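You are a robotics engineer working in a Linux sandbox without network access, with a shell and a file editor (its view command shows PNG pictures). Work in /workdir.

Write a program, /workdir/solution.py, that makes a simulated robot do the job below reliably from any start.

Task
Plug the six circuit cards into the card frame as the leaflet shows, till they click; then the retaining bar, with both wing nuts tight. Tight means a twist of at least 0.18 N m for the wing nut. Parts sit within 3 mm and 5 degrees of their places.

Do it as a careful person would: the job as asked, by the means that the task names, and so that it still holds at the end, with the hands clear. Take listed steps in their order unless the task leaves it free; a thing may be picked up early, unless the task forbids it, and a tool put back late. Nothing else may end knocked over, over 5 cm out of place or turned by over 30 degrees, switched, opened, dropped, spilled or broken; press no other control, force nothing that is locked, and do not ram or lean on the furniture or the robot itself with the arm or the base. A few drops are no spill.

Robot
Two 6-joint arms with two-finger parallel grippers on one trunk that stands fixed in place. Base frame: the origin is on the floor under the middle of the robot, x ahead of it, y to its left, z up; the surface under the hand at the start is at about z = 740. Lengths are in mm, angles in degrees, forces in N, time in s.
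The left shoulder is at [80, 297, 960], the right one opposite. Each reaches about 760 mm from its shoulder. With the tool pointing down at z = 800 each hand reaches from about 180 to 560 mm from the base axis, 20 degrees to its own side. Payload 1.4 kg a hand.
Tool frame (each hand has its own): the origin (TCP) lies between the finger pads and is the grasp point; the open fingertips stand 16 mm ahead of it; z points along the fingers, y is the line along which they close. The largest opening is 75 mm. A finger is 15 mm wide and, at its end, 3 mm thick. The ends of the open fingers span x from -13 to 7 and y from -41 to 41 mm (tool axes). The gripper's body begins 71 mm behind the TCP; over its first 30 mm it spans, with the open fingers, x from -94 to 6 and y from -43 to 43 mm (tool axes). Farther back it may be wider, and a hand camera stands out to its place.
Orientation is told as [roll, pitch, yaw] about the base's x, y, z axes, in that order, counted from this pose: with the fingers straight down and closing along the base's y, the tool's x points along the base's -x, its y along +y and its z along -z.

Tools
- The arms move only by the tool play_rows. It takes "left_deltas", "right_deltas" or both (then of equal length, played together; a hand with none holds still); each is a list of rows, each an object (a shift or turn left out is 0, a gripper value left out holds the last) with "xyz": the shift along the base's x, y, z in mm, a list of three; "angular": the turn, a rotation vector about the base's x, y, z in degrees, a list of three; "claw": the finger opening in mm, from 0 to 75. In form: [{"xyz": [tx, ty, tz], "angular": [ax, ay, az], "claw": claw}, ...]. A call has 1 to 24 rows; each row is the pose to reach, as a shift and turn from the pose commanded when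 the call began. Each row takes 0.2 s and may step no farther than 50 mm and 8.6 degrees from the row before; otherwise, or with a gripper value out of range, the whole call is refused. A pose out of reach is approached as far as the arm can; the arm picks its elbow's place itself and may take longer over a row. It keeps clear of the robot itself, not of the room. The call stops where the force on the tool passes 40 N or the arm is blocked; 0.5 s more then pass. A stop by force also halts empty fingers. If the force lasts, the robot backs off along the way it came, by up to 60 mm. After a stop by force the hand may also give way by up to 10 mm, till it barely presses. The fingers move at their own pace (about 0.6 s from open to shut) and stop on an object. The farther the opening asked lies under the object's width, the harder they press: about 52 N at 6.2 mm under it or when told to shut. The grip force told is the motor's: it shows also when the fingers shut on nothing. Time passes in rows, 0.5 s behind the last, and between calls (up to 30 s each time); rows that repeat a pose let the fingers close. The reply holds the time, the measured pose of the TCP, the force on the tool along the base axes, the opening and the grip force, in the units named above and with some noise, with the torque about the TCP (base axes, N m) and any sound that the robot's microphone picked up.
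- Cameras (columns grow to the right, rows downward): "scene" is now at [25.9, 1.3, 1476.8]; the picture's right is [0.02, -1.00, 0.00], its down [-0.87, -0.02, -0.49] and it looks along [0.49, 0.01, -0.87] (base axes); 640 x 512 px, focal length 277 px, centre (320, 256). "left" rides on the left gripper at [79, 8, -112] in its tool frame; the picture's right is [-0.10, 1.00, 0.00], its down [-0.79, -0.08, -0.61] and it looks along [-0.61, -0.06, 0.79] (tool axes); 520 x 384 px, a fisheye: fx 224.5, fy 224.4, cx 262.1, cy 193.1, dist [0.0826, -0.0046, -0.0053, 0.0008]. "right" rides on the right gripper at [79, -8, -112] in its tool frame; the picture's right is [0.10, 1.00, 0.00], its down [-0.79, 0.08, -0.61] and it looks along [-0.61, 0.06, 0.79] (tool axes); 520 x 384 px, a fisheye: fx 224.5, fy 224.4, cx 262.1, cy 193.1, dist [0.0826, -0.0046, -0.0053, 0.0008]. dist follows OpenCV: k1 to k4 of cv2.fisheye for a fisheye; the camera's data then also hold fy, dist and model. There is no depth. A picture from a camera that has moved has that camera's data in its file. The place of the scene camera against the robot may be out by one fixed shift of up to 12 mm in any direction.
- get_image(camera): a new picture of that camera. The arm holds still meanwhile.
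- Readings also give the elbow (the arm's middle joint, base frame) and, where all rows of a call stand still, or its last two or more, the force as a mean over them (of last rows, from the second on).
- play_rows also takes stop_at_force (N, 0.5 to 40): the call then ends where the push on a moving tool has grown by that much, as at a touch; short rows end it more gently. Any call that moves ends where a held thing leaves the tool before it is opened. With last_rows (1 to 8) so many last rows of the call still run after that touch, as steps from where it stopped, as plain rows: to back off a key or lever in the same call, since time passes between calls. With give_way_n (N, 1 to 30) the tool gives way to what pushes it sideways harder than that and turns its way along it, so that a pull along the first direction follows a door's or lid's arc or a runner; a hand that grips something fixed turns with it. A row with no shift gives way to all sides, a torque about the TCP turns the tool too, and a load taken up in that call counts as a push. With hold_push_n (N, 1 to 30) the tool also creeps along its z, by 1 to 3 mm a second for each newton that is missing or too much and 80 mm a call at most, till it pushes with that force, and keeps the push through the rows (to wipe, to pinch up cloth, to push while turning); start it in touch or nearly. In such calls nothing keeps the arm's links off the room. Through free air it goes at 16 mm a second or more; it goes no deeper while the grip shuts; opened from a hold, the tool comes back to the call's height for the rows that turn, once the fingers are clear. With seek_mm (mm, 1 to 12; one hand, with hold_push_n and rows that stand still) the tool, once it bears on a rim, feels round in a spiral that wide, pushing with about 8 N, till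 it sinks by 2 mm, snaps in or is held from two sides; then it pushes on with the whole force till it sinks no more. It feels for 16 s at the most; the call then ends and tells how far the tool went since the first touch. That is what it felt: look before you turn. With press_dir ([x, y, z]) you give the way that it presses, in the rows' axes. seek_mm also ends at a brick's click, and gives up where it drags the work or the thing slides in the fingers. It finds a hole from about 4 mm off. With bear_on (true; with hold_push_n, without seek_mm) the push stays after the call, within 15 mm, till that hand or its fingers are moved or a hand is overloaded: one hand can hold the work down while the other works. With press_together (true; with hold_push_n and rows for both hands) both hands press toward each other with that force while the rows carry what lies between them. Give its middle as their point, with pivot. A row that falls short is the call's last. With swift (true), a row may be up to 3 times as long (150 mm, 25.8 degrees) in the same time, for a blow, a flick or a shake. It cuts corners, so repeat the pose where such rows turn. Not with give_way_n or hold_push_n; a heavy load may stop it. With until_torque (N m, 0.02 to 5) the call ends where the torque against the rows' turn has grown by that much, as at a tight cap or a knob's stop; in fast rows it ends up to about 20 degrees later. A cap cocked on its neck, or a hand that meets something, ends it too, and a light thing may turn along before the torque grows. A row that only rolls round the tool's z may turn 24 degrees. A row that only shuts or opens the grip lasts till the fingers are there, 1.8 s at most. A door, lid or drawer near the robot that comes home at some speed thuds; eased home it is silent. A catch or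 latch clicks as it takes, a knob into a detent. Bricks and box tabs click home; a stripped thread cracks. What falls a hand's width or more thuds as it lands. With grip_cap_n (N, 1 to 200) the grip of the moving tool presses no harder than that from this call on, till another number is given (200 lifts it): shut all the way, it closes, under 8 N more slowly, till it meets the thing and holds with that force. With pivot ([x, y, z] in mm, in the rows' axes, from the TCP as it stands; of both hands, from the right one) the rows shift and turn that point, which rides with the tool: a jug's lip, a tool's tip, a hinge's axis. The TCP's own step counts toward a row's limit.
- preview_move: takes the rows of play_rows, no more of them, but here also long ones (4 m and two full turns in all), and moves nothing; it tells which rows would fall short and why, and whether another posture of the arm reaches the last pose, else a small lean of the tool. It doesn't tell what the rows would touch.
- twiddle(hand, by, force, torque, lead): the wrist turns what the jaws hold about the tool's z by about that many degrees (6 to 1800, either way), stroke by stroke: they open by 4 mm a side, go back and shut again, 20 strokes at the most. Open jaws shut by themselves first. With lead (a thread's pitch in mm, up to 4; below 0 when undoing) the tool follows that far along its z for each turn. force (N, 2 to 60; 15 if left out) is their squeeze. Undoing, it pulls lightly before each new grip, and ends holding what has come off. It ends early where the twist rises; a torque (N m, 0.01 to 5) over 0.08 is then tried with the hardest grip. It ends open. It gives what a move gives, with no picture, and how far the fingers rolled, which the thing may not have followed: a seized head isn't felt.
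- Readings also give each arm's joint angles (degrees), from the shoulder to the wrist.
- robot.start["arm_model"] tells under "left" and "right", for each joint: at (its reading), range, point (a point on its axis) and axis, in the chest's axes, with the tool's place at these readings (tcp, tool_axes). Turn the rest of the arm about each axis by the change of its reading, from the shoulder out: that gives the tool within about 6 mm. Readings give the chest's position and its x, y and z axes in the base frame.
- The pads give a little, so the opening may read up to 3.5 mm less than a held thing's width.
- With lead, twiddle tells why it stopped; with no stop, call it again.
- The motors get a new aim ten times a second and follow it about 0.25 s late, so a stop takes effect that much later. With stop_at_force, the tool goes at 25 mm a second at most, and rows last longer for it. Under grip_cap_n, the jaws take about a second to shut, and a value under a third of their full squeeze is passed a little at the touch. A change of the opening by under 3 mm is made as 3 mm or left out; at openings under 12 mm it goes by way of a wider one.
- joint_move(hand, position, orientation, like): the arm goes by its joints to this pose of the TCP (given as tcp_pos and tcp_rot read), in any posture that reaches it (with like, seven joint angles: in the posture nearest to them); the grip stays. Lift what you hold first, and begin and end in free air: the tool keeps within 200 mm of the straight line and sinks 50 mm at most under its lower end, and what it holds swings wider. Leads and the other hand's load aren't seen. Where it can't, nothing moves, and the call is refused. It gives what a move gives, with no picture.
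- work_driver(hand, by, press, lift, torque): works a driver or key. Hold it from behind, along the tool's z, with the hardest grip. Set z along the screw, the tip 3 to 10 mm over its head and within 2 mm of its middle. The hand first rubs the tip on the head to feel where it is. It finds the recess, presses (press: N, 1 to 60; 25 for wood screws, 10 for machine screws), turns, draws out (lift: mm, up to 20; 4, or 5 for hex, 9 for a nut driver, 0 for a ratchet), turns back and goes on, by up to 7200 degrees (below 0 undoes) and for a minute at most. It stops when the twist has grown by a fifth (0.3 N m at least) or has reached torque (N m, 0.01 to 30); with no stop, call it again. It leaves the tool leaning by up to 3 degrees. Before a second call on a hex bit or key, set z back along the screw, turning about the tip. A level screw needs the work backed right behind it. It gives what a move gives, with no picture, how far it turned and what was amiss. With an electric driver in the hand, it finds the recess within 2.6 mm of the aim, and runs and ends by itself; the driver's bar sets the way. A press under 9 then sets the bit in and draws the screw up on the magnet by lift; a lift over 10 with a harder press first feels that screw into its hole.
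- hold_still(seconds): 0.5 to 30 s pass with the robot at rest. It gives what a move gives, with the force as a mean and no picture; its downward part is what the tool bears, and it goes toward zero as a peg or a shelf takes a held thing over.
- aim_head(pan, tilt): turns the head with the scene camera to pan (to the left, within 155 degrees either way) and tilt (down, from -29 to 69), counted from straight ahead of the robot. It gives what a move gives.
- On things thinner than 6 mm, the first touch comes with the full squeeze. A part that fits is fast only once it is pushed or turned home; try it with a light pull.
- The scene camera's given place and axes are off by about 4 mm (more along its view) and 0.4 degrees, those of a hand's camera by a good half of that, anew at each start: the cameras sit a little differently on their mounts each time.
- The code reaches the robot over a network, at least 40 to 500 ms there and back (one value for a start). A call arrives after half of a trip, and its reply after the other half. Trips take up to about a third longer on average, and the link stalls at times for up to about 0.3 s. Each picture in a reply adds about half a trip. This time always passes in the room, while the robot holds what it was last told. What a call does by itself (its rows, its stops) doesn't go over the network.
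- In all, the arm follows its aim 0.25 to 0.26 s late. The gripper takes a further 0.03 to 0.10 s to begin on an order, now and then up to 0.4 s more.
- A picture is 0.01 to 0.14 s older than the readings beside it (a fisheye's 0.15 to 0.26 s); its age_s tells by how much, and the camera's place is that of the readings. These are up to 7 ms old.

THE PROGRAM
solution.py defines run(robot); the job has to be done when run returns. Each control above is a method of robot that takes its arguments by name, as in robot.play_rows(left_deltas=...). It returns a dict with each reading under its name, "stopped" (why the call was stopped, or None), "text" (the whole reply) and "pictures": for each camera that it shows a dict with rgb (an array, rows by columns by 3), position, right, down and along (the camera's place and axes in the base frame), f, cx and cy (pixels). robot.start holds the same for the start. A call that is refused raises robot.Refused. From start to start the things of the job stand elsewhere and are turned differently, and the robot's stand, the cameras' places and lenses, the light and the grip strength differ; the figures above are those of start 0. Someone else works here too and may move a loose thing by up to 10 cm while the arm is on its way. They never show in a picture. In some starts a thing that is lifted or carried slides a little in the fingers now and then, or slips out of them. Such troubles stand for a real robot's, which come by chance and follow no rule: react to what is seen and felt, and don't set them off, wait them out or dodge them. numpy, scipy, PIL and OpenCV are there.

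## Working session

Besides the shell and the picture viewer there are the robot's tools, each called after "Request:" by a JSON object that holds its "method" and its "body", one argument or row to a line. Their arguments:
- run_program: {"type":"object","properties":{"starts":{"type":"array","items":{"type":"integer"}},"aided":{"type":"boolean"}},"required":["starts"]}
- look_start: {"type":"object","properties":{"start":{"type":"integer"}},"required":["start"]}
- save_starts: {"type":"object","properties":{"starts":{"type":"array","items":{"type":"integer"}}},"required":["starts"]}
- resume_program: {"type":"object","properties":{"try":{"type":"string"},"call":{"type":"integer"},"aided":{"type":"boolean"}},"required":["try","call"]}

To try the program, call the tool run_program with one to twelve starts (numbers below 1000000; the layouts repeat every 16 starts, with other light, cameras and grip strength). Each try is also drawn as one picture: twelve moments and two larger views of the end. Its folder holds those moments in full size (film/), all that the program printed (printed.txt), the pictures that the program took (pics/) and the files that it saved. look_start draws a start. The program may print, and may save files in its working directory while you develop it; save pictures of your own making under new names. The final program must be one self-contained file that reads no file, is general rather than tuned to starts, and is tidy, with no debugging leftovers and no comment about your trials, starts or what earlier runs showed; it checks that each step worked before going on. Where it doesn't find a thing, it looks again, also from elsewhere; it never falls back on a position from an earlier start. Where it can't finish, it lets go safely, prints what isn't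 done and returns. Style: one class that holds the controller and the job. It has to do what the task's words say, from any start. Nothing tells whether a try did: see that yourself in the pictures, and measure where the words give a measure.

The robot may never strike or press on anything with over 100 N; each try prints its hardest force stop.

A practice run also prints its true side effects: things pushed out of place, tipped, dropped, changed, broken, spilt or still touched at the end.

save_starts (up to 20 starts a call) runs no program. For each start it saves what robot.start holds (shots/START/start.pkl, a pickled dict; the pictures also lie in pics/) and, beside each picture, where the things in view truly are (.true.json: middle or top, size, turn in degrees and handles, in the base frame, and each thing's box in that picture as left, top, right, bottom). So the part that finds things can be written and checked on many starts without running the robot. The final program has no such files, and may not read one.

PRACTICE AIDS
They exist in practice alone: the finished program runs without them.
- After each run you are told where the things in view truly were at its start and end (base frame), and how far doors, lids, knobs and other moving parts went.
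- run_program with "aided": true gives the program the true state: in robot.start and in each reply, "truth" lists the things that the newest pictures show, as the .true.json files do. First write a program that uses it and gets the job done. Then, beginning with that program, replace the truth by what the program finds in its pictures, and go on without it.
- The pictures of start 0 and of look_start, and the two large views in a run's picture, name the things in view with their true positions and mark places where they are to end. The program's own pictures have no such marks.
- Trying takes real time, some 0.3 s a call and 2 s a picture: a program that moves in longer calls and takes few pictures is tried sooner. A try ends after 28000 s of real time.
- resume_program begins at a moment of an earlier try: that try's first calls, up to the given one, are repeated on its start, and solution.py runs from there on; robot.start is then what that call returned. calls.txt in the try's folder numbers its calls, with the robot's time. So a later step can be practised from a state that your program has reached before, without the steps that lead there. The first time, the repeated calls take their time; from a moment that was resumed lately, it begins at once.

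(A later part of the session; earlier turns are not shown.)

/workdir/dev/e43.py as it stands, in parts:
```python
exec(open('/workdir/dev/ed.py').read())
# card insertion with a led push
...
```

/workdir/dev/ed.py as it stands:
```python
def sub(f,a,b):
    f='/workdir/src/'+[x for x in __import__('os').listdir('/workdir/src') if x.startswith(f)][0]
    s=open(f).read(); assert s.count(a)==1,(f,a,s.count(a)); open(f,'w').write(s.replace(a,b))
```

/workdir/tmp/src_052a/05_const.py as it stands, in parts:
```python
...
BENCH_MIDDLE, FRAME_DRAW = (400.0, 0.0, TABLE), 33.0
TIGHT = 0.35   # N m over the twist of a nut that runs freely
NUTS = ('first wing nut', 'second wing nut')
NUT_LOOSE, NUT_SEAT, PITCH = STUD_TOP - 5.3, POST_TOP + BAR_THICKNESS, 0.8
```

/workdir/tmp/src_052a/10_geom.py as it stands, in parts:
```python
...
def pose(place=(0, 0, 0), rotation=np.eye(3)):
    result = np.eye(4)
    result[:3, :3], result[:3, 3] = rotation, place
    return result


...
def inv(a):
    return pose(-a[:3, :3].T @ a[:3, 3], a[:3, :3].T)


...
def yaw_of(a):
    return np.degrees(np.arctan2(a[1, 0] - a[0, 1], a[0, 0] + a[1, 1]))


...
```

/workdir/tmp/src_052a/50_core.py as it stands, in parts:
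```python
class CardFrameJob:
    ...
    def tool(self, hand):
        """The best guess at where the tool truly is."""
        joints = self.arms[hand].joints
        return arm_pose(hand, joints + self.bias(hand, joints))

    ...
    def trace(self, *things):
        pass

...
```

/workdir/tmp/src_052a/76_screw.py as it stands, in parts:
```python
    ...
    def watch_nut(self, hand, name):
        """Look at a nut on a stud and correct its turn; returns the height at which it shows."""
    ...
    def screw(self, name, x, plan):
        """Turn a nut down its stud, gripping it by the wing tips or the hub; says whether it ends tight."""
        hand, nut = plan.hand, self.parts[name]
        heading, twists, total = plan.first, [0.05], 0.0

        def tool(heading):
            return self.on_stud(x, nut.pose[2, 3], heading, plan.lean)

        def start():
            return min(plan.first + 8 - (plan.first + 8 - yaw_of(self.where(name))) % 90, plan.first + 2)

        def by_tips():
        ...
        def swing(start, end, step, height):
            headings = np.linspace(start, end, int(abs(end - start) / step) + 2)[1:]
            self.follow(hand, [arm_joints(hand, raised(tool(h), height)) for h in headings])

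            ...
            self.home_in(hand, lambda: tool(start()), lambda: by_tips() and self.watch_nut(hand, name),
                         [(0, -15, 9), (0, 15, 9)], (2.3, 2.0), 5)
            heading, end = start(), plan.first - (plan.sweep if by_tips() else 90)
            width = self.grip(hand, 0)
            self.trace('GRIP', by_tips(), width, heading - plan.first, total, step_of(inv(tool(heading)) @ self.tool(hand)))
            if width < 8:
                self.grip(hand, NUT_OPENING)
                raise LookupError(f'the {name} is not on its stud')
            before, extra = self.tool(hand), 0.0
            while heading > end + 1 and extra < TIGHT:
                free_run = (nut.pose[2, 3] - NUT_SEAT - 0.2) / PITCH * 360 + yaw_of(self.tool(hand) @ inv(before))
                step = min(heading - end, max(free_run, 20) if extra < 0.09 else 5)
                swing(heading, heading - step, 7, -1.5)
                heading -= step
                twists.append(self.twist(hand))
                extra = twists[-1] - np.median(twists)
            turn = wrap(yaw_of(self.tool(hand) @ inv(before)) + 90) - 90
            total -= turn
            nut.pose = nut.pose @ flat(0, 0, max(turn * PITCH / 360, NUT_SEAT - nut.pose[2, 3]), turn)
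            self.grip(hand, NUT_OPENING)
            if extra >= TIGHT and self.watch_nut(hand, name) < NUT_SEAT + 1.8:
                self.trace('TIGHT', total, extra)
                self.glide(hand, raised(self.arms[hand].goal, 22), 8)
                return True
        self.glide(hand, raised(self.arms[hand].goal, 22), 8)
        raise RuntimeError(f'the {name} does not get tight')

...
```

```bash
cd /workdir && python3 - <<'EOF'
import glob,re,numpy as np
rows=[]
for d in sorted(glob.glob('/workdir/runs/04[479]_*')+glob.glob('/workdir/runs/051*')):
    L=[l.split() for l in open(d+'/trace.txt')]
    tw=[]
    for l in L:
        if len(l)>2 and l[2]=='plan': tw=[]
        if len(l)>2 and l[2]=='GRIP': g=l
        if len(l)>2 and l[2]=='twist': tw.append((round(float(g[6])),float(l[3]),float(l[4]),float(l[5])))
        if len(l)>2 and l[2]=='TIGHT':
            t=np.array(tw); early=t[t[:,0]<1900]
            rows.append((round(np.median(early[:,1:3].mean(1)),2),d[-3:],np.round(np.median(early[:,1:3],0),2).tolist(),len(early),len(t)))
            if d.endswith('201'): print([x[:3] for x in tw[:24]])
rows.sort(reverse=True); print(rows[:8]); print(rows[-3:])
EOF
sed -n 900,1000p runs/051_start201/trace.txt | grep -v "sight\|PIC\|refit\|follow\|track" | cut -c1-150 | head -40
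```

```text
[(0, 0.15, 0.1), (40, 0.07, 0.07), (130, 0.2, 0.07), (220, 0.11, 0.02), (310, 0.24, 0.06), (399, 0.12, 0.06), (490, 0.19, 0.08), (580, 0.1, 0.07), (670, 0.15, 0.06), (760, 0.12, 0.07), (850, 0.18, 0.07), (939, 0.14, 0.08), (1030, 0.08, 0.05), (1120, 0.15, 0.05), (1210, 0.2, 0.08), (1300, 0.1, 0.0), (1390, 0.19, 0.04), (1480, 0.12, 0.09), (1570, 0.15, 0.03), (1660, 0.1, 0.06), (1750, 0.19, 0.05), (1840, 0.13, 0.09), (1930, 0.12, 0.06), (2020, 0.09, 0.09)]
[(0, 0.16, 0.06), (179, 0.13, 0.06), (359, 0.15, 0.02), (539, 0.14, 0.01), (720, 0.13, 0.07), (900, 0.14, 0.09), (1079, 0.11, 0.09), (1260, 0.22, 0.06), (1439, 0.13, 0.05), (1620, 0.16, 0.06), (1799, 0.1, 0.07), (1980, 0.1, 0.04), (1980, 0.09, 0.06), (1980, 0.14, 0.05), (1980, 0.11, 0.03), (1980, 0.24, 0.07), (1980, 0.24, 0.08), (2159, 0.2, 0.22), (2159, 0.24, 0.19), (2159, 0.29, 0.22), (2159, 0.29, 0.21), (2159, 0.33, 0.28), (2159, 0.46, 0.34), (2159, 0.44, 0.41)]
[(np.float64(0.12), '137', [0.19, 0.04], 11, 22), (np.float64(0.11), '187', [0.15, 0.06], 11, 22), (np.float64(0.1), '205', [0.14, 0.05], 11, 22), (np.float64(0.1), '201', [0.15, 0.06], 22, 35), (np.float64(0.1), '201', [0.14, 0.06], 11, 81), (np.float64(0.1), '193', [0.13, 0.07], 11, 23), (np.float64(0.1), '191', [0.13, 0.04], 11, 23), (np.float64(0.1), '177', [0.14, 0.05], 11, 23)]
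[(np.float64(0.03), '179', [0.02, 0.04], 22, 36), (np.float64(0.02), '180', [0.03, 0.04], 12, 22), (np.float64(0.02), '116', [0.03, 0.03], 12, 21)]
466 958s holes [[-0.02 -0.74 -5.85]]
469 962s route -0.56 1 43
471 973s route 0.00 1 24
474 979s nut q0.65 n171 [117.84 -0.1 122.07] 121.70 151.52
475 982s miss [[-1.71 0.41 -1.38] [-1.76 0.32 -1.35]] [ 0.08 0.17 -0.61 0.35 0.26 -0.12]
476 982s nut q0.67 n176 [117.76 -0.14 122.02] 121.70 152.45
476 982s miss [[-1.56 0.53 -1.44] [-1.61 0.43 -1.41]] [ 0.08 0.17 -0.61 0.35 0.26 -0.12]
477 984s GRIP True 30.80 -0.09 0.00 [0.51 0.12 1.51 0.42 0.34 0.06]
479 990s twist 0.16 0.06 30.80
482 1000s miss [[-2.27 1.58 -2.48] [-2.24 1.64 -2.24]] [ 0.26 -0.12 -0.48 0.11 0.3 0.38]
483 1002s miss [[-1.48 0.49 0.09] [-1.45 0.53 0.12]] [-0.04 0.26 -0.31 0. -0.05 0.04]
484 1002s nut q0.70 n176 [117.74 -0.13 121.72] 121.30 -26.91
484 1002s miss [[-1.54 0.53 -0.03] [-1.51 0.58 0.02]] [-0.04 0.26 -0.31 0. -0.05 0.04]
485 1004s GRIP True 30.80 0.54 179.38 [ 0.08 -0.35 0.01 0.29 0.14 0.11]
487 1010s twist 0.13 0.06 30.80
490 1020s miss [[-0.83 0.31 -1.21] [-0.8 0.37 -1.21]] [ 0.02 0.04 -0.36 0.31 0.04 0.16]
491 1020s nut q0.70 n176 [117.71 -0.09 121.18] 120.90 153.01
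491 1020s miss [[-0.82 0.45 -1.13] [-0.78 0.51 -1.13]] [ 0.02 0.04 -0.36 0.31 0.04 0.16]
492 1022s GRIP True 30.80 0.48 359.45 [-0.08 0.04 2.25 0.1 0.26 0.04]
494 1028s twist 0.15 0.02 30.80
497 1038s miss [[-1.75 1.17 -0.6 ] [-1.73 1.2 -0.5 ]] [ 0.15 0.16 -0.37 0.01 0.15 0.22]
498 1038s nut q0.69 n176 [117.74 -0.21 120.77] 120.50 -26.62
498 1038s miss [[-1.74 0.96 -0.78] [-1.72 0.99 -0.66]] [ 0.15 0.16 -0.37 0.01 0.15 0.22]
499 1039s GRIP True 30.80 0.61 539.33 [ 0.04 -0.15 0.81 0.07 0.19 -0.04]
501 1046s twist 0.14 0.01 30.80
504 1055s miss [[ 0.73 0.16 -0.05] [ 0.67 0.05 0.02]] [ 0.06 -0.2 0.27 -0.19 -0.02 -0.18]
505 1055s nut q0.72 n177 [117.62 -0.1 120.54] 120.10 153.43
505 1055s miss [[ 0.95 0.15 -0.04] [ 0.9 0.06 0.01]] [ 0.06 -0.2 0.27 -0.19 -0.02 -0.18]
506 1057s GRIP True 30.70 0.43 719.52 [-0.71 -0.45 0.12 -0.12 -0.04 -0.02]
508 1064s twist 0.13 0.07 30.70
511 1073s miss [[-0.17 -0.84 0.25] [-0.2 -0.89 0.05]] [-0.15 0.33 -0.4 0.46 -0. -0.25]
512 1073s nut q0.68 n171 [117.74 -0.12 120.04] 119.70 -27.93
512 1073s miss [[-0.2 -0.96 0.34] [-0.22 -1. 0.15]] [-0.15 0.33 -0.4 0.46 -0. -0.25]
513 1075s GRIP True 30.80 0.25 899.69 [ 0.65 -0.16 -0.31 0.26 0.12 0.03]
515 1082s twist 0.14 0.09 30.80
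518 1091s miss [[ 0.42 -0.08 -0.35] [ 0.46 -0.01 -0.44]] [ 0.04 -0.01 -0.08 0.26 0.04 0.2 ]
519 1091s nut q0.68 n176 [117.66 0.02 119.68] 119.30 153.29
519 1091s miss [[ 0.38 0.15 -0.25] [ 0.41 0.21 -0.32]] [ 0.04 -0.01 -0.08 0.26 0.04 0.2 ]
520 1093s GRIP True 30.80 0.50 1079.46 [-0.17 -0.12 1.81 -0.07 0.15 0.14]
522 1100s twist 0.11 0.09 30.80
```

```bash
cd /workdir && cat > tmp/e1.py <<'EOF'
exec(open('/workdir/dev/ed.py').read())
sub('76',"heading, twists, total = plan.first, [0.05], 0.0","heading, idle_twists, total = plan.first, [0.07], 0.0")
sub('76','''            before, extra = self.tool(hand), 0.0
            while heading > end + 1 and extra < TIGHT:
                free_run = (nut.pose[2, 3] - NUT_SEAT - 0.2) / PITCH * 360 + yaw_of(self.tool(hand) @ inv(before))
                step = min(heading - end, max(free_run, 20) if extra < 0.09 else 5)
                swing(heading, heading - step, 7, -1.5)
                heading -= step
                twists.append(self.twist(hand))
                extra = twists[-1] - np.median(twists)
''','''            before, extras, rolling_off = self.tool(hand), [0.0], False
            while heading > end + 1 and extras[-1] < TIGHT and not rolling_off:
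                free_run = (nut.pose[2, 3] - NUT_SEAT - 0.2) / PITCH * 360 + yaw_of(self.tool(hand) @ inv(before))
                step = min(heading - end, max(free_run, 20) if extras[-1] < 0.09 else 5)
                swing(heading, heading - step, 7, -1.5)
                heading, twist = heading - step, self.twist(hand)
                if step > 20:
                    idle_twists.append(twist)
                extras.append(twist - np.median(idle_twists))
                rolling_off = self.arms[hand].opening < width - 0.25
''')
sub('76','''            if extra >= TIGHT and self.watch_nut(hand, name) < NUT_SEAT + 1.8:
                self.trace('TIGHT', total, extra)''','''            if max(extras) >= (FIRM if rolling_off else TIGHT) and self.watch_nut(hand, name) < NUT_SEAT + 1.8:
                self.trace('TIGHT', total, max(extras))''')
sub('05',"TIGHT = 0.35   # N m over the twist of a nut that runs freely","TIGHT, FIRM = 0.35, 0.26   # N m over the twist of a nut that runs freely: the aim, and the least that will do")
EOF
python3 tmp/e1.py; python3 - <<'EOF'
import glob,re,numpy as np,collections
C=collections.Counter()
for d in sorted(glob.glob('/workdir/runs/04[479]_*')+glob.glob('/workdir/runs/051*')):
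    if d.endswith('201'): continue
    for l in (l.split() for l in open(d+'/trace.txt')):
        if len(l)>2 and l[2]=='GRIP': g=l
        if len(l)>2 and l[2]=='twist':
            dw=round(float(l[5])-float(g[4]),1)
            if dw<-0.05: C[(dw,float(g[6])>2000,g[3])]+=1
print(C)
EOF
grep -n -B14 -A6 "STOPPED" runs/051_start199/trace.txt | grep -v "sight" | cut -c1-330; grep -n "^6[0-3] \|^ *6[0-3]\b" runs/051_start199/calls.txt | cut -c1-300
```

```text
Counter({(-0.3, True, 'True'): 21, (-0.2, False, 'True'): 9, (-0.1, False, 'True'): 9, (-0.2, True, 'True'): 9, (-0.2, False, 'False'): 5, (-0.3, False, 'True'): 5, (-0.1, True, 'True'): 5, (-0.3, False, 'False'): 4, (-0.1, False, 'False'): 3})
117-55 133s refit yellow q0.74 n202 [ 0.89 0.16 0.07 0.17 -0.57 0.14]
118-56 137s miss [[-2.6 -0.69 0.04] [-2.64 -0.32 0.24]] [-0.16 0.28 -0.47 0.05 0.14 0.06]
119-57 140s miss [[-0.88 -0.54 1.9 ] [-0.88 -0.58 1.82]] [-0.17 -0.1 0.68 -0.6 -0.24 -0.09]
120-58 140s PIC left
124-58 140s refit yellow q0.74 n204 [-0.15 0.05 0.03 0.06 0.04 0.01]
125-58 140s miss [[-0.64 0.1 1.3 ] [-0.62 -0.03 1.24]] [-0.17 -0.1 0.68 -0.6 -0.24 -0.09]
126-59 142s lowered [-1.65 -1. 1.91 -0.2 0.24 0.26] [0.1, -0.4, 2.5]
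127-60 145s lowered [-0.48 0.42 5.45 -0.28 0.15 0.22] [-3.6, 3.3, 5.5]
128-61 148s lowered [-0.2 0.52 4.27 -0.16 -0.01 0.28] [-1.3, 1.8, 8.9]
129:62 151s STOPPED stopped in row 7 (left hand): the arm was blocked; the commanded pose is now the measured one
130-62 151s TEXT heard: snap
131-62 151s TEXT stopped in row 7 (left hand): the arm was blocked; the commanded pose is now the measured one
132-62 151s cut
133-62 151s pushed True [-2.4, 1.1, 2.2]
134-65 154s PIC left
60:60 145.1 s play_rows
61:61 148.5 s play_rows
62:62 151.3 s play_rows
63:63 152.3 s joint_move
```

```bash
cd /workdir && cat src/70_cards.py src/72_bar.py src/67_loose.py
```

```text
    # -------------------------------------------------------------- the cards

    def slot(self, colour, height=CARD_HOME):
        return self.where('frame') @ pose((SLOTS[LEAFLET.index(colour)], 0, height))

    def card_move(self, colour):
        """The best hand and grip for a card, and the holder where it must be gripped anew, if any."""
        ways = list(product(SIDE, (0, 180), range(-10, 46, 5)))
        grips = [pinch(CARD_HANDLE, yaw, lean, 5.5) for _, yaw, lean in ways]
        blocks, board = self.obstacles(but=[colour]), self.where('card board')

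        def costs(where, rise):
            return np.array([awkwardness(hand, where @ grip, rise, CARD_OPENING, blocks) + abs(lean) / 20
                             + (hand == 'right') + self.whim() for (hand, _, lean), grip in zip(ways, grips)])

        take = costs(self.where(colour), 30)
        put = costs(self.slot(colour), 62) + [
            2 * (room_left(hand, self.slot(colour, 125) @ grip) < 2) + max(lean - 35, 0) / 3
            for (hand, _, lean), grip in zip(ways, grips)]
        options, detour = [(take + put, None)], max(9 - 3 * self.setbacks, 3)
        for holder in self.free_holders(but=colour):
            there = costs(board @ holder, 34)
            options.append((take + there + (there + put).min() + detour, holder))
        totals, holder = min(options, key=lambda option: option[0].min())
        self.trace('grip', colour, totals.min(), ways[totals.argmin()], None if holder is None else (holder[:2, 3], yaw_of(holder)))
        if totals.min() > IMPOSSIBLE:
            raise RuntimeError(f'the {colour} card is out of reach')
        return ways[totals.argmin()][0], grips[totals.argmin()], holder

    def ease_in(self, colour, place, aside):
        """Push a held card down to a place; where it catches on an edge, lift it off and aim a little aside."""
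        def enters(target):
            return any(self.lower(colour, target, 2, push) < 6 for push in ((0, 4), (4, 9)))

        if enters(place):
            return True
        miss = (inv(place) @ self.where(colour))[:3, 3]
        for side in (-1, 1):
            target = place @ pose(side * np.copysign(aside, miss) - miss * (0.7, 0.7, 0))
            self.trace('PECK', miss, side)
            self.lower(colour, raised(target, miss[2] + 5))
            if enters(target):
                return True
        return False

    def shelve(self, colour, holder):
        """Stand the held card in a holder of the card board."""
        hand, tab = self.parts[colour].on, [(0, -32, 0), (0, 16, 0)]

        def place(height):
            return raised(self.where('card board') @ holder, height)

        self.steer(colour, lambda: place(19), tab, (1.0, 1.5), 9, 'card board')
        if self.feel_in(colour, place(6.5), tab) and self.ease_in(colour, place(-4), (3, 0, 0)):
            self.lower(colour, place(-2))
            self.unsettle('card board', 2, 0.5)
            self.track(self.look(hand), colour, sure=False)
            self.trace('shelved', step_of(inv(place(0)) @ self.where(colour)))
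            if (np.abs(carry(inv(place(CARD_TAB)) @ self.where(colour), (0, 0, CARD_TAB))) < (3, 5, 4)).all():
                self.parts[colour] = card_part(colour, hand, self.parts[colour].pose)
                return self.let_go(colour, 'card board', place(0) @ CARD_SLOUCH)
        self.glide(hand, raised(self.tool(hand), 25))
        raise RuntimeError(f'the {colour} card does not go into a holder')

    def raise_card(self, colour):
        """Stand a fallen card in a holder, or first lay it where that can be done."""
        blocks, board, holders = self.obstacles(but=[colour]), self.where('card board'), self.free_holders(but=colour)

        def into_holder(hand, grip):
            costs = [awkwardness(hand, board @ holder @ inv(squared(inv(grip), 1)), 34, CARD_OPENING, blocks)
                     + self.whim() for holder in holders]
            if min(costs, default=IMPOSSIBLE) < IMPOSSIBLE:
                return min(costs), holders[np.argmin(costs)]

        def fits(where):
            return any(into_holder(hand, grip) for hand in SIDE
                       for _, grip in self.end_grips(hand, colour, where, (-35, 40)))

        move = self.best_move(colour, into_holder,
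                              lambda hand, grip: self.set_down_plan(colour, hand, grip, 90, fits))
        if move is None:
            raise RuntimeError(f'the {colour} card lies out of reach')
        self.trace('RAISE', move.hand, move.to_goal, move.cost, move.target[:3, 3], tilt_of(move.target), tilt_of(move.grip @ pose(rotation=DOWN)), purchase(inv(move.grip), self.parts[colour].ends))
        if not move.to_goal:
            return self.lay_aside(colour, move, 45)
        if self.parts[colour].on not in SIDE:
            self.take(move.hand, colour, move.grip, 45)
        self.shelve(colour, move.target)
        self.sort_cards()

    def plug_card(self, colour):
        """Take a card to its slot, or to a holder on the way; says whether it is home."""
        card = self.parts[colour]
        if card.loose:
            self.raise_card(colour)
            return False
        if card.on not in SIDE:
            hand, grip, card.stopover = self.card_move(colour)
            self.take(hand, colour, grip, 30)
        if card.stopover is not None:
            self.shelve(colour, card.stopover)
            return False
        hand, corners = card.on, [(0, -38, CARD_TAB), (0, 38, CARD_TAB)]
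        self.steer(colour, lambda: self.slot(colour, GUIDE_TOP - 3), corners, (1.3, 3), 10)
        self.lower(colour, self.slot(colour, GUIDE_TOP - 13))
        if (self.ease_in(colour, self.slot(colour, GUIDE_TOP - 23), (0, 1.8, 0))
                and self.lower(colour, self.slot(colour), 3, (4, 7)) < 16):
            for start, force in ((7, 20), (0, 27)):
                pushed = self.press(hand, (0, 0, -force), (0, 0, -start), 6)
                self.trace('pushed', pushed.clicked, self.reply.get(hand + '_contact_force'))
                self.press(hand, (0, 0, 0), (0, 0, 0 if pushed.stopped else -force))
                self.track(self.look(hand), colour)
                beside, _, proud = carry(inv(self.slot(colour)) @ self.where(colour), CARD_HANDLE) - CARD_HANDLE
                self.trace('handle', beside, proud)
                self.trace('end', step_of(inv(self.slot(colour)) @ self.where(colour)))
                if (pushed.clicked and proud < 3) or (proud < 0.8 and abs(beside) < 4):
                    self.let_go(colour, 'frame', self.slot(colour))
                    return True
                if proud > 12:
                    break
        self.glide(hand, raised(self.tool(hand), TABLE + GUIDE_TOP + 12 - self.where(colour)[2, 3]), 3)
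        raise RuntimeError(f'the {colour} card does not go home')

    # -------------------------------------------------------------- the bar

    def bar_grip(self):
        """The hand, grip and way round that reach both the bar and the studs best."""
        options, blocks = [], self.obstacles(but=['bar'])
        for hand, yaw, lean, x, depth in product(SIDE, (0, 180), range(0, 46, 5), (36, 0, 72, -36), (7, 4, 1.5)):
            grip = pinch((x if yaw else -x, 0, BAR_THICKNESS / 2), yaw, lean, depth)
            take = self.where('bar') @ grip
            if clearance(hand, gripper_skin(hand, BAR_OPENING), take, blocks) > 0.5:
                for flip in (0, 180):
                    put = self.where('frame') @ flat(0, 0, POST_TOP, flip) @ grip
                    cost = sum(awkwardness(hand, tool, 35, BAR_OPENING, blocks) for tool in (take, put))
                    cost += lean / 10 + abs(x - 36) / 6 + 7 - depth + self.whim()
                    options.append((cost, hand, grip, flip))
        cost, *best = min(options, key=lambda option: option[0], default=[np.inf])
        self.trace('grip bar', cost, best and (best[0], tilt_of(best[1]), best[1][:3, 3], best[2]))
        if cost > IMPOSSIBLE:
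            raise RuntimeError('the bar is out of reach')
        return best

    def lay_bar(self, name):
        """Lay the bar over the studs, down onto both posts."""
        bar = self.parts[name]
        if bar.on not in SIDE:
            hand, grip, bar.flip = self.bar_grip()
            if not bar.loose:
                self.locate(self.inspect(hand, bar.on, spot=bar.pose[:3, 3]), name)
            self.take(hand, name, grip, 30)
        hand, holes = bar.on, [(x, 0, 0) for x in STUDS]

        def place(height):
            return self.where('frame') @ flat(0, 0, height, bar.flip)

        self.thread(name, place, holes)
        for depth in (1, 7):
            self.lower(name, place(POST_TOP - depth), 2)
            self.track(self.look(hand), name)
            miss = carry(inv(place(POST_TOP)) @ self.where(name), holes) - holes
            self.trace('end', miss)
            if np.abs(miss).max() < 3.5:
                self.let_go(name, 'frame', place(POST_TOP))
                return True
        self.lower(name, place(STUD_TOP + 10))
        raise RuntimeError('the bar does not come down on the posts')

    # -------------------------------------------------------------- parts that lie about

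    def nearest_board(self, place):
        return min(LANDMARKS[1:], key=lambda board: norm(self.where(board)[:2, 3] - place[:2]))

    def side_views(self, name, place):
        """Pictures of a place from two sides with their cameras' poses, the known parts masked."""
        hand, views = nearest_hand(place), []
        for turn in (-45, 45, 0, 85, -85):
            lookout = self.vantage(hand, place + (0, 0, 25), bearing_of(hand, place) + turn, 915)
            if lookout is not None and len(views) < 2:
                self.travel(hand, lookout)
                view = self.look(hand)
                for mark in LANDMARKS:
                    alike = [s for s in self.bodies[mark] if s.edges and mark == 'frame' and name == 'black']
                    hide(view.beyond, self.load_of(mark) + alike, inv(self.camera(view)) @ self.where(mark), 1)
                views.append((view.beyond, self.camera(view)))
        return views

    def card_in_holder(self, colour, views):
        """Note a card that shows standing in a holder; says whether one does."""
        board, model = self.where('card board'), model_of(card_solids(colour), 2.0)
        views = [(view, inv(camera) @ board) for view, camera in views]
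        found = max((fit_edges(views, model, holder @ pose((0, y, 0)) @ CARD_SLOUCH, [0.7, 5, 0.3, 0.5, 1.5, 0.5])
                     for holder, y in product(self.free_holders(), (-8, 0, 8))),
                    key=lambda fit: fit.quality * (fit.count > 220))
        self.trace('holder', colour, found, found.pose[:3, 3])
        if found.quality > 0.6 and found.count > 220:
            self.parts[colour] = card_part(colour, 'card board', found.pose)
            self.sort_cards()
        return colour in self.parts

    def find_fallen(self, name, near):
        """Search for a card or the bar near a place, then round the large things."""
        marks = sorted(LANDMARKS, key=lambda mark: norm(self.where(mark)[:3, 3] - near))
        for place in (near, *(self.where(mark)[:3, 3] for mark in marks)):
            place = np.r_[place[:2], TABLE]
            views = self.side_views(name, place)
            if not views:
                continue
            if name in LEAFLET and self.card_in_holder(name, views):
                return
            found = fallen_card(views, name, place) if name in LEAFLET else fallen_bar(views, place)
            self.trace('fallen', name, found, found and found.pose[:3, 3], found and tilt_of(found.pose))
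            if found and found.quality > 0.6 and found.count > 100:
                board = self.nearest_board(found.pose[:3, 3])
                where = inv(self.where(board)) @ found.pose
                part = fallen(card_part(name, board, where) if name in LEAFLET else bar_part(board, where))
                if distance(skin(part.solids, 4), found.pose, self.obstacles()) < 5:
                    self.parts[name] = part
                    return
        raise RuntimeError(f'the {name} is not to be seen')

    def end_grips(self, hand, name, where, leans=range(-35, 46, 5)):
        """The ways to take a nut by its wing tips or a card by its handle's ends, as (cost, grip), best first."""
        part, grips = self.parts[name], []
        points = gripper_skin(hand, part.opening)
        blocks = self.obstacles(but=[name]) + blocks_of(part.solids, where)
        for side, lean in product((1, -1), leans):
            across = side * where[:3, part.axis]
            yaw, slant = np.degrees([np.arctan2(-across[0], across[1]), np.arcsin(across[2])])
            for share in (1, 0.5) if abs(slant) > 8 else (0,):
                turn = rot_z(yaw) @ rot_x(share * slant) @ rot_y(-lean) @ DOWN
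                tool = pose(carry(where, part.handle), turn) @ pose((-0.7, 0, 4 - FINGERTIP))
                room = min(room_left(hand, tool), room_left(hand, raised(tool, 30)))
                if room < 3 or not self.in_sight(hand, tool, carry(where, part.handle)):
                    continue
                tool = lowest_clear(hand, points, tool, blocks)
                hold = 0 if tool is None else purchase(inv(tool) @ where, part.ends)
                if hold > 0:
                    cost = (5 * max(0.7 - hold, 0) + abs(slant) * (1 - share) / 10 + max(12 - room, 0) / 3
                            + abs(lean) / 60 + self.whim())
                    grips.append((cost, inv(where) @ tool))
        return sorted(grips, key=lambda grip: grip[0])

    def free_spots(self, name):
        """Places with room for a part: between the boards, on the clamp board, or for a card on the holders."""
        blocks, board = self.obstacles(but=[name]), inv(self.where('clamp board'))
        reach = 24 if name in NUTS else 56
        spots = [] if name in NUTS else [carry(self.where('card board'), (0, y, HOLDER_TOP)) for y in (-90, 30)]
        for x, y in product(np.arange(self.front + 115, 600, 30),
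                            np.arange(self.side + 90, self.where('card board')[1, 3], 30)):
            on_board = (np.abs(carry(board, (x, y, 0))[:2]) + reach < (86, 156)).all()
            spots.append(np.array([x, y, TABLE + BOARD_TOP * on_board]))
        halo = np.vstack([ring(0, 0, 4, radius, radius) for radius in range(8, reach + 1, 8)])
        return [spot for spot in spots if distance(halo, pose(spot), blocks) > 3.5]

    def set_down_plan(self, name, hand, grip, tilt, fits=lambda where: True):
        """A free place, as (cost, pose), where a part held by `grip` can rest at about this tilt."""
        part = self.parts[name]
        held = squared(inv(grip), part.axis)
        miss, lean = lean_for(held, tilt)
        if miss > 22:
            return None
        rest = resting(part.solids, (aim((0, 0, 0), 0, lean) @ held)[:3, :3])
        here, options = self.where(name)[:3, 3], []
        for spot, turn in product(self.free_spots(name), range(-90, 91, 15)):
            where = flat(*spot, bearing_of(hand, spot) + turn) @ rest
            room = room_left(hand, raised(where @ inv(held), 25))
            if room > 5:
                options.append((miss / 8 + max(18 - room, 0) / 6 + norm(spot - here) / 200
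                                + (spot[2] < TABLE + 1) + self.whim(), where))
        points, blocks = gripper_skin(hand, part.opening), self.obstacles(but=[name])
        return next((option for option in sorted(options, key=lambda option: option[0])[:400]
                     if clearance(hand, points, option[1] @ inv(held), blocks) > 0.5
                     and fits(option[1])), None)

    def best_move(self, name, *stages):
        """How to take a loose part and where to put it, by the first of the stages that has a way, or None.

        A stage gives (cost, target) or None for a hand and a grip; the first one leads to the part's goal.
        """
        part = self.parts[name]
        holds = [(0, part.on, inv(part.pose))] if part.on in SIDE else sorted(
            ((cost, hand, grip) for hand in SIDE for cost, grip in self.end_grips(hand, name, self.where(name))),
            key=lambda hold: hold[0])
        firmest = max((purchase(inv(grip), part.ends) for _, _, grip in holds), default=0)
        holds = [hold for hold in holds if purchase(inv(hold[2]), part.ends) >= min(firmest, 0.4)]
        for stage in stages:
            moves = []
            for cost, hand, grip in holds:
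                plan = (len(moves) < 3 or stage is stages[0]) and stage(hand, grip)
                if plan:
                    moves.append(Bag(cost=cost + plan[0], hand=hand, grip=grip, target=plan[1],
                                     to_goal=stage is stages[0]))
            if moves:
                return min(moves, key=lambda move: move.cost)
        return None

    def lay_aside(self, name, move, rise):
        """Put a loose part down elsewhere, where it has to be made out anew."""
        support = self.nearest_board(move.target[:3, 3])
        target = inv(self.where(support)) @ move.target
        if self.parts[name].on not in SIDE:
            self.take(move.hand, name, move.grip, rise)
        self.set_down(name, support, target, move.grip)
        self.forget(name)
```

```bash
cd /workdir && sed -i 's/opening < width - 0.25/opening < width - 0.35/' src/76_screw.py && cat dev/mk.sh dev/build.py dev/xall.py && python3 dev/build.py tmp/final.py && bash dev/mk.sh xall
```

```text
#!/bin/bash
cd /workdir; cat src/[0-8]*.py dev/dbg.py dev/$1.py > solution.py; python3 -c "import ast;ast.parse(open('solution.py').read())"
"""Builds the final solution.py from src/ without the development lines."""
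import ast, glob, re, sys
text = ''
for f in sorted(glob.glob('/workdir/src/[0-9]*.py')):
    part = open(f).read().strip('\n')
    first = part.split('\n')[0]
    gap = '' if not text else '\n\n' if first.startswith('    ') or '/04_' in f or '/05_' in f else '\n\n\n'
    text += gap + part
text += '\n'
text = text.replace('    def trace(self, *things):\n        pass\n\n', '')
lines = [l for l in text.split('\n') if 'self.trace(' not in l and not l.rstrip().endswith('# DEV')]
text = re.sub(r'\n{4,}', '\n\n\n', '\n'.join(lines))
tree = ast.parse(text)
names = [n.id for n in ast.walk(tree) if isinstance(n, ast.Name) and isinstance(n.ctx, ast.Load)]
attrs = [n.attr for n in ast.walk(tree) if isinstance(n, ast.Attribute) and isinstance(n.ctx, ast.Load)]
for n in ast.walk(tree):
    if isinstance(n, ast.FunctionDef):
        if n.name not in names + attrs + ['run', '__init__']: print('unused function', n.name)
        loads = {m.id for m in ast.walk(n) if isinstance(m, ast.Name) and isinstance(m.ctx, ast.Load)}
        for m in ast.walk(n):
            if isinstance(m, ast.Name) and isinstance(m.ctx, ast.Store) and m.id not in loads and m.id != '_': print('unused local', n.name, m.id)
        for a in n.args.args:
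            if a.arg not in loads: print('unused arg', n.name, a.arg)
    if isinstance(n, (ast.Import, ast.ImportFrom)):
        for a in n.names:
            if (a.asname or a.name) not in names: print('unused import', a.name)
    if isinstance(n, ast.Attribute) and isinstance(n.ctx, ast.Store) and n.attr not in attrs: print('unread attribute', n.attr)
    if isinstance(n, ast.Call) and getattr(n.func, 'id', '') == 'Bag':
        for k in n.keywords:
            if k.arg and k.arg not in attrs: print('unread field', k.arg)
for n in tree.body:
    if isinstance(n, ast.Assign):
        for m in ast.walk(n.targets[0]):
            if isinstance(m, ast.Name) and m.id not in names: print('unused constant', m.id)
import builtins
defined = {m.id for m in ast.walk(tree) if isinstance(m, ast.Name) and isinstance(m.ctx, ast.Store)} | {m.name for m in ast.walk(tree) if isinstance(m, (ast.FunctionDef, ast.ClassDef))} | {m.arg for m in ast.walk(tree) if isinstance(m, ast.arg)} | {a.asname or a.name for m in ast.walk(tree) if isinstance(m, (ast.Import, ast.ImportFrom)) for a in m.names} | {m.name for m in ast.walk(tree) if isinstance(m, ast.ExceptHandler)} | set(dir(builtins))
print('undefined', set(names) - defined)
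for k, l in enumerate(text.split('\n')):
    if len(l) > 120: print('long', k + 1, len(l), l.strip()[:60])
print(len(text.split('\n')), 'lines')
open(sys.argv[1] if len(sys.argv) > 1 else '/workdir/solution.py', 'w').write(text)
CAP=4000
def main(j):
    j.work()
undefined set()
2447 lines
```

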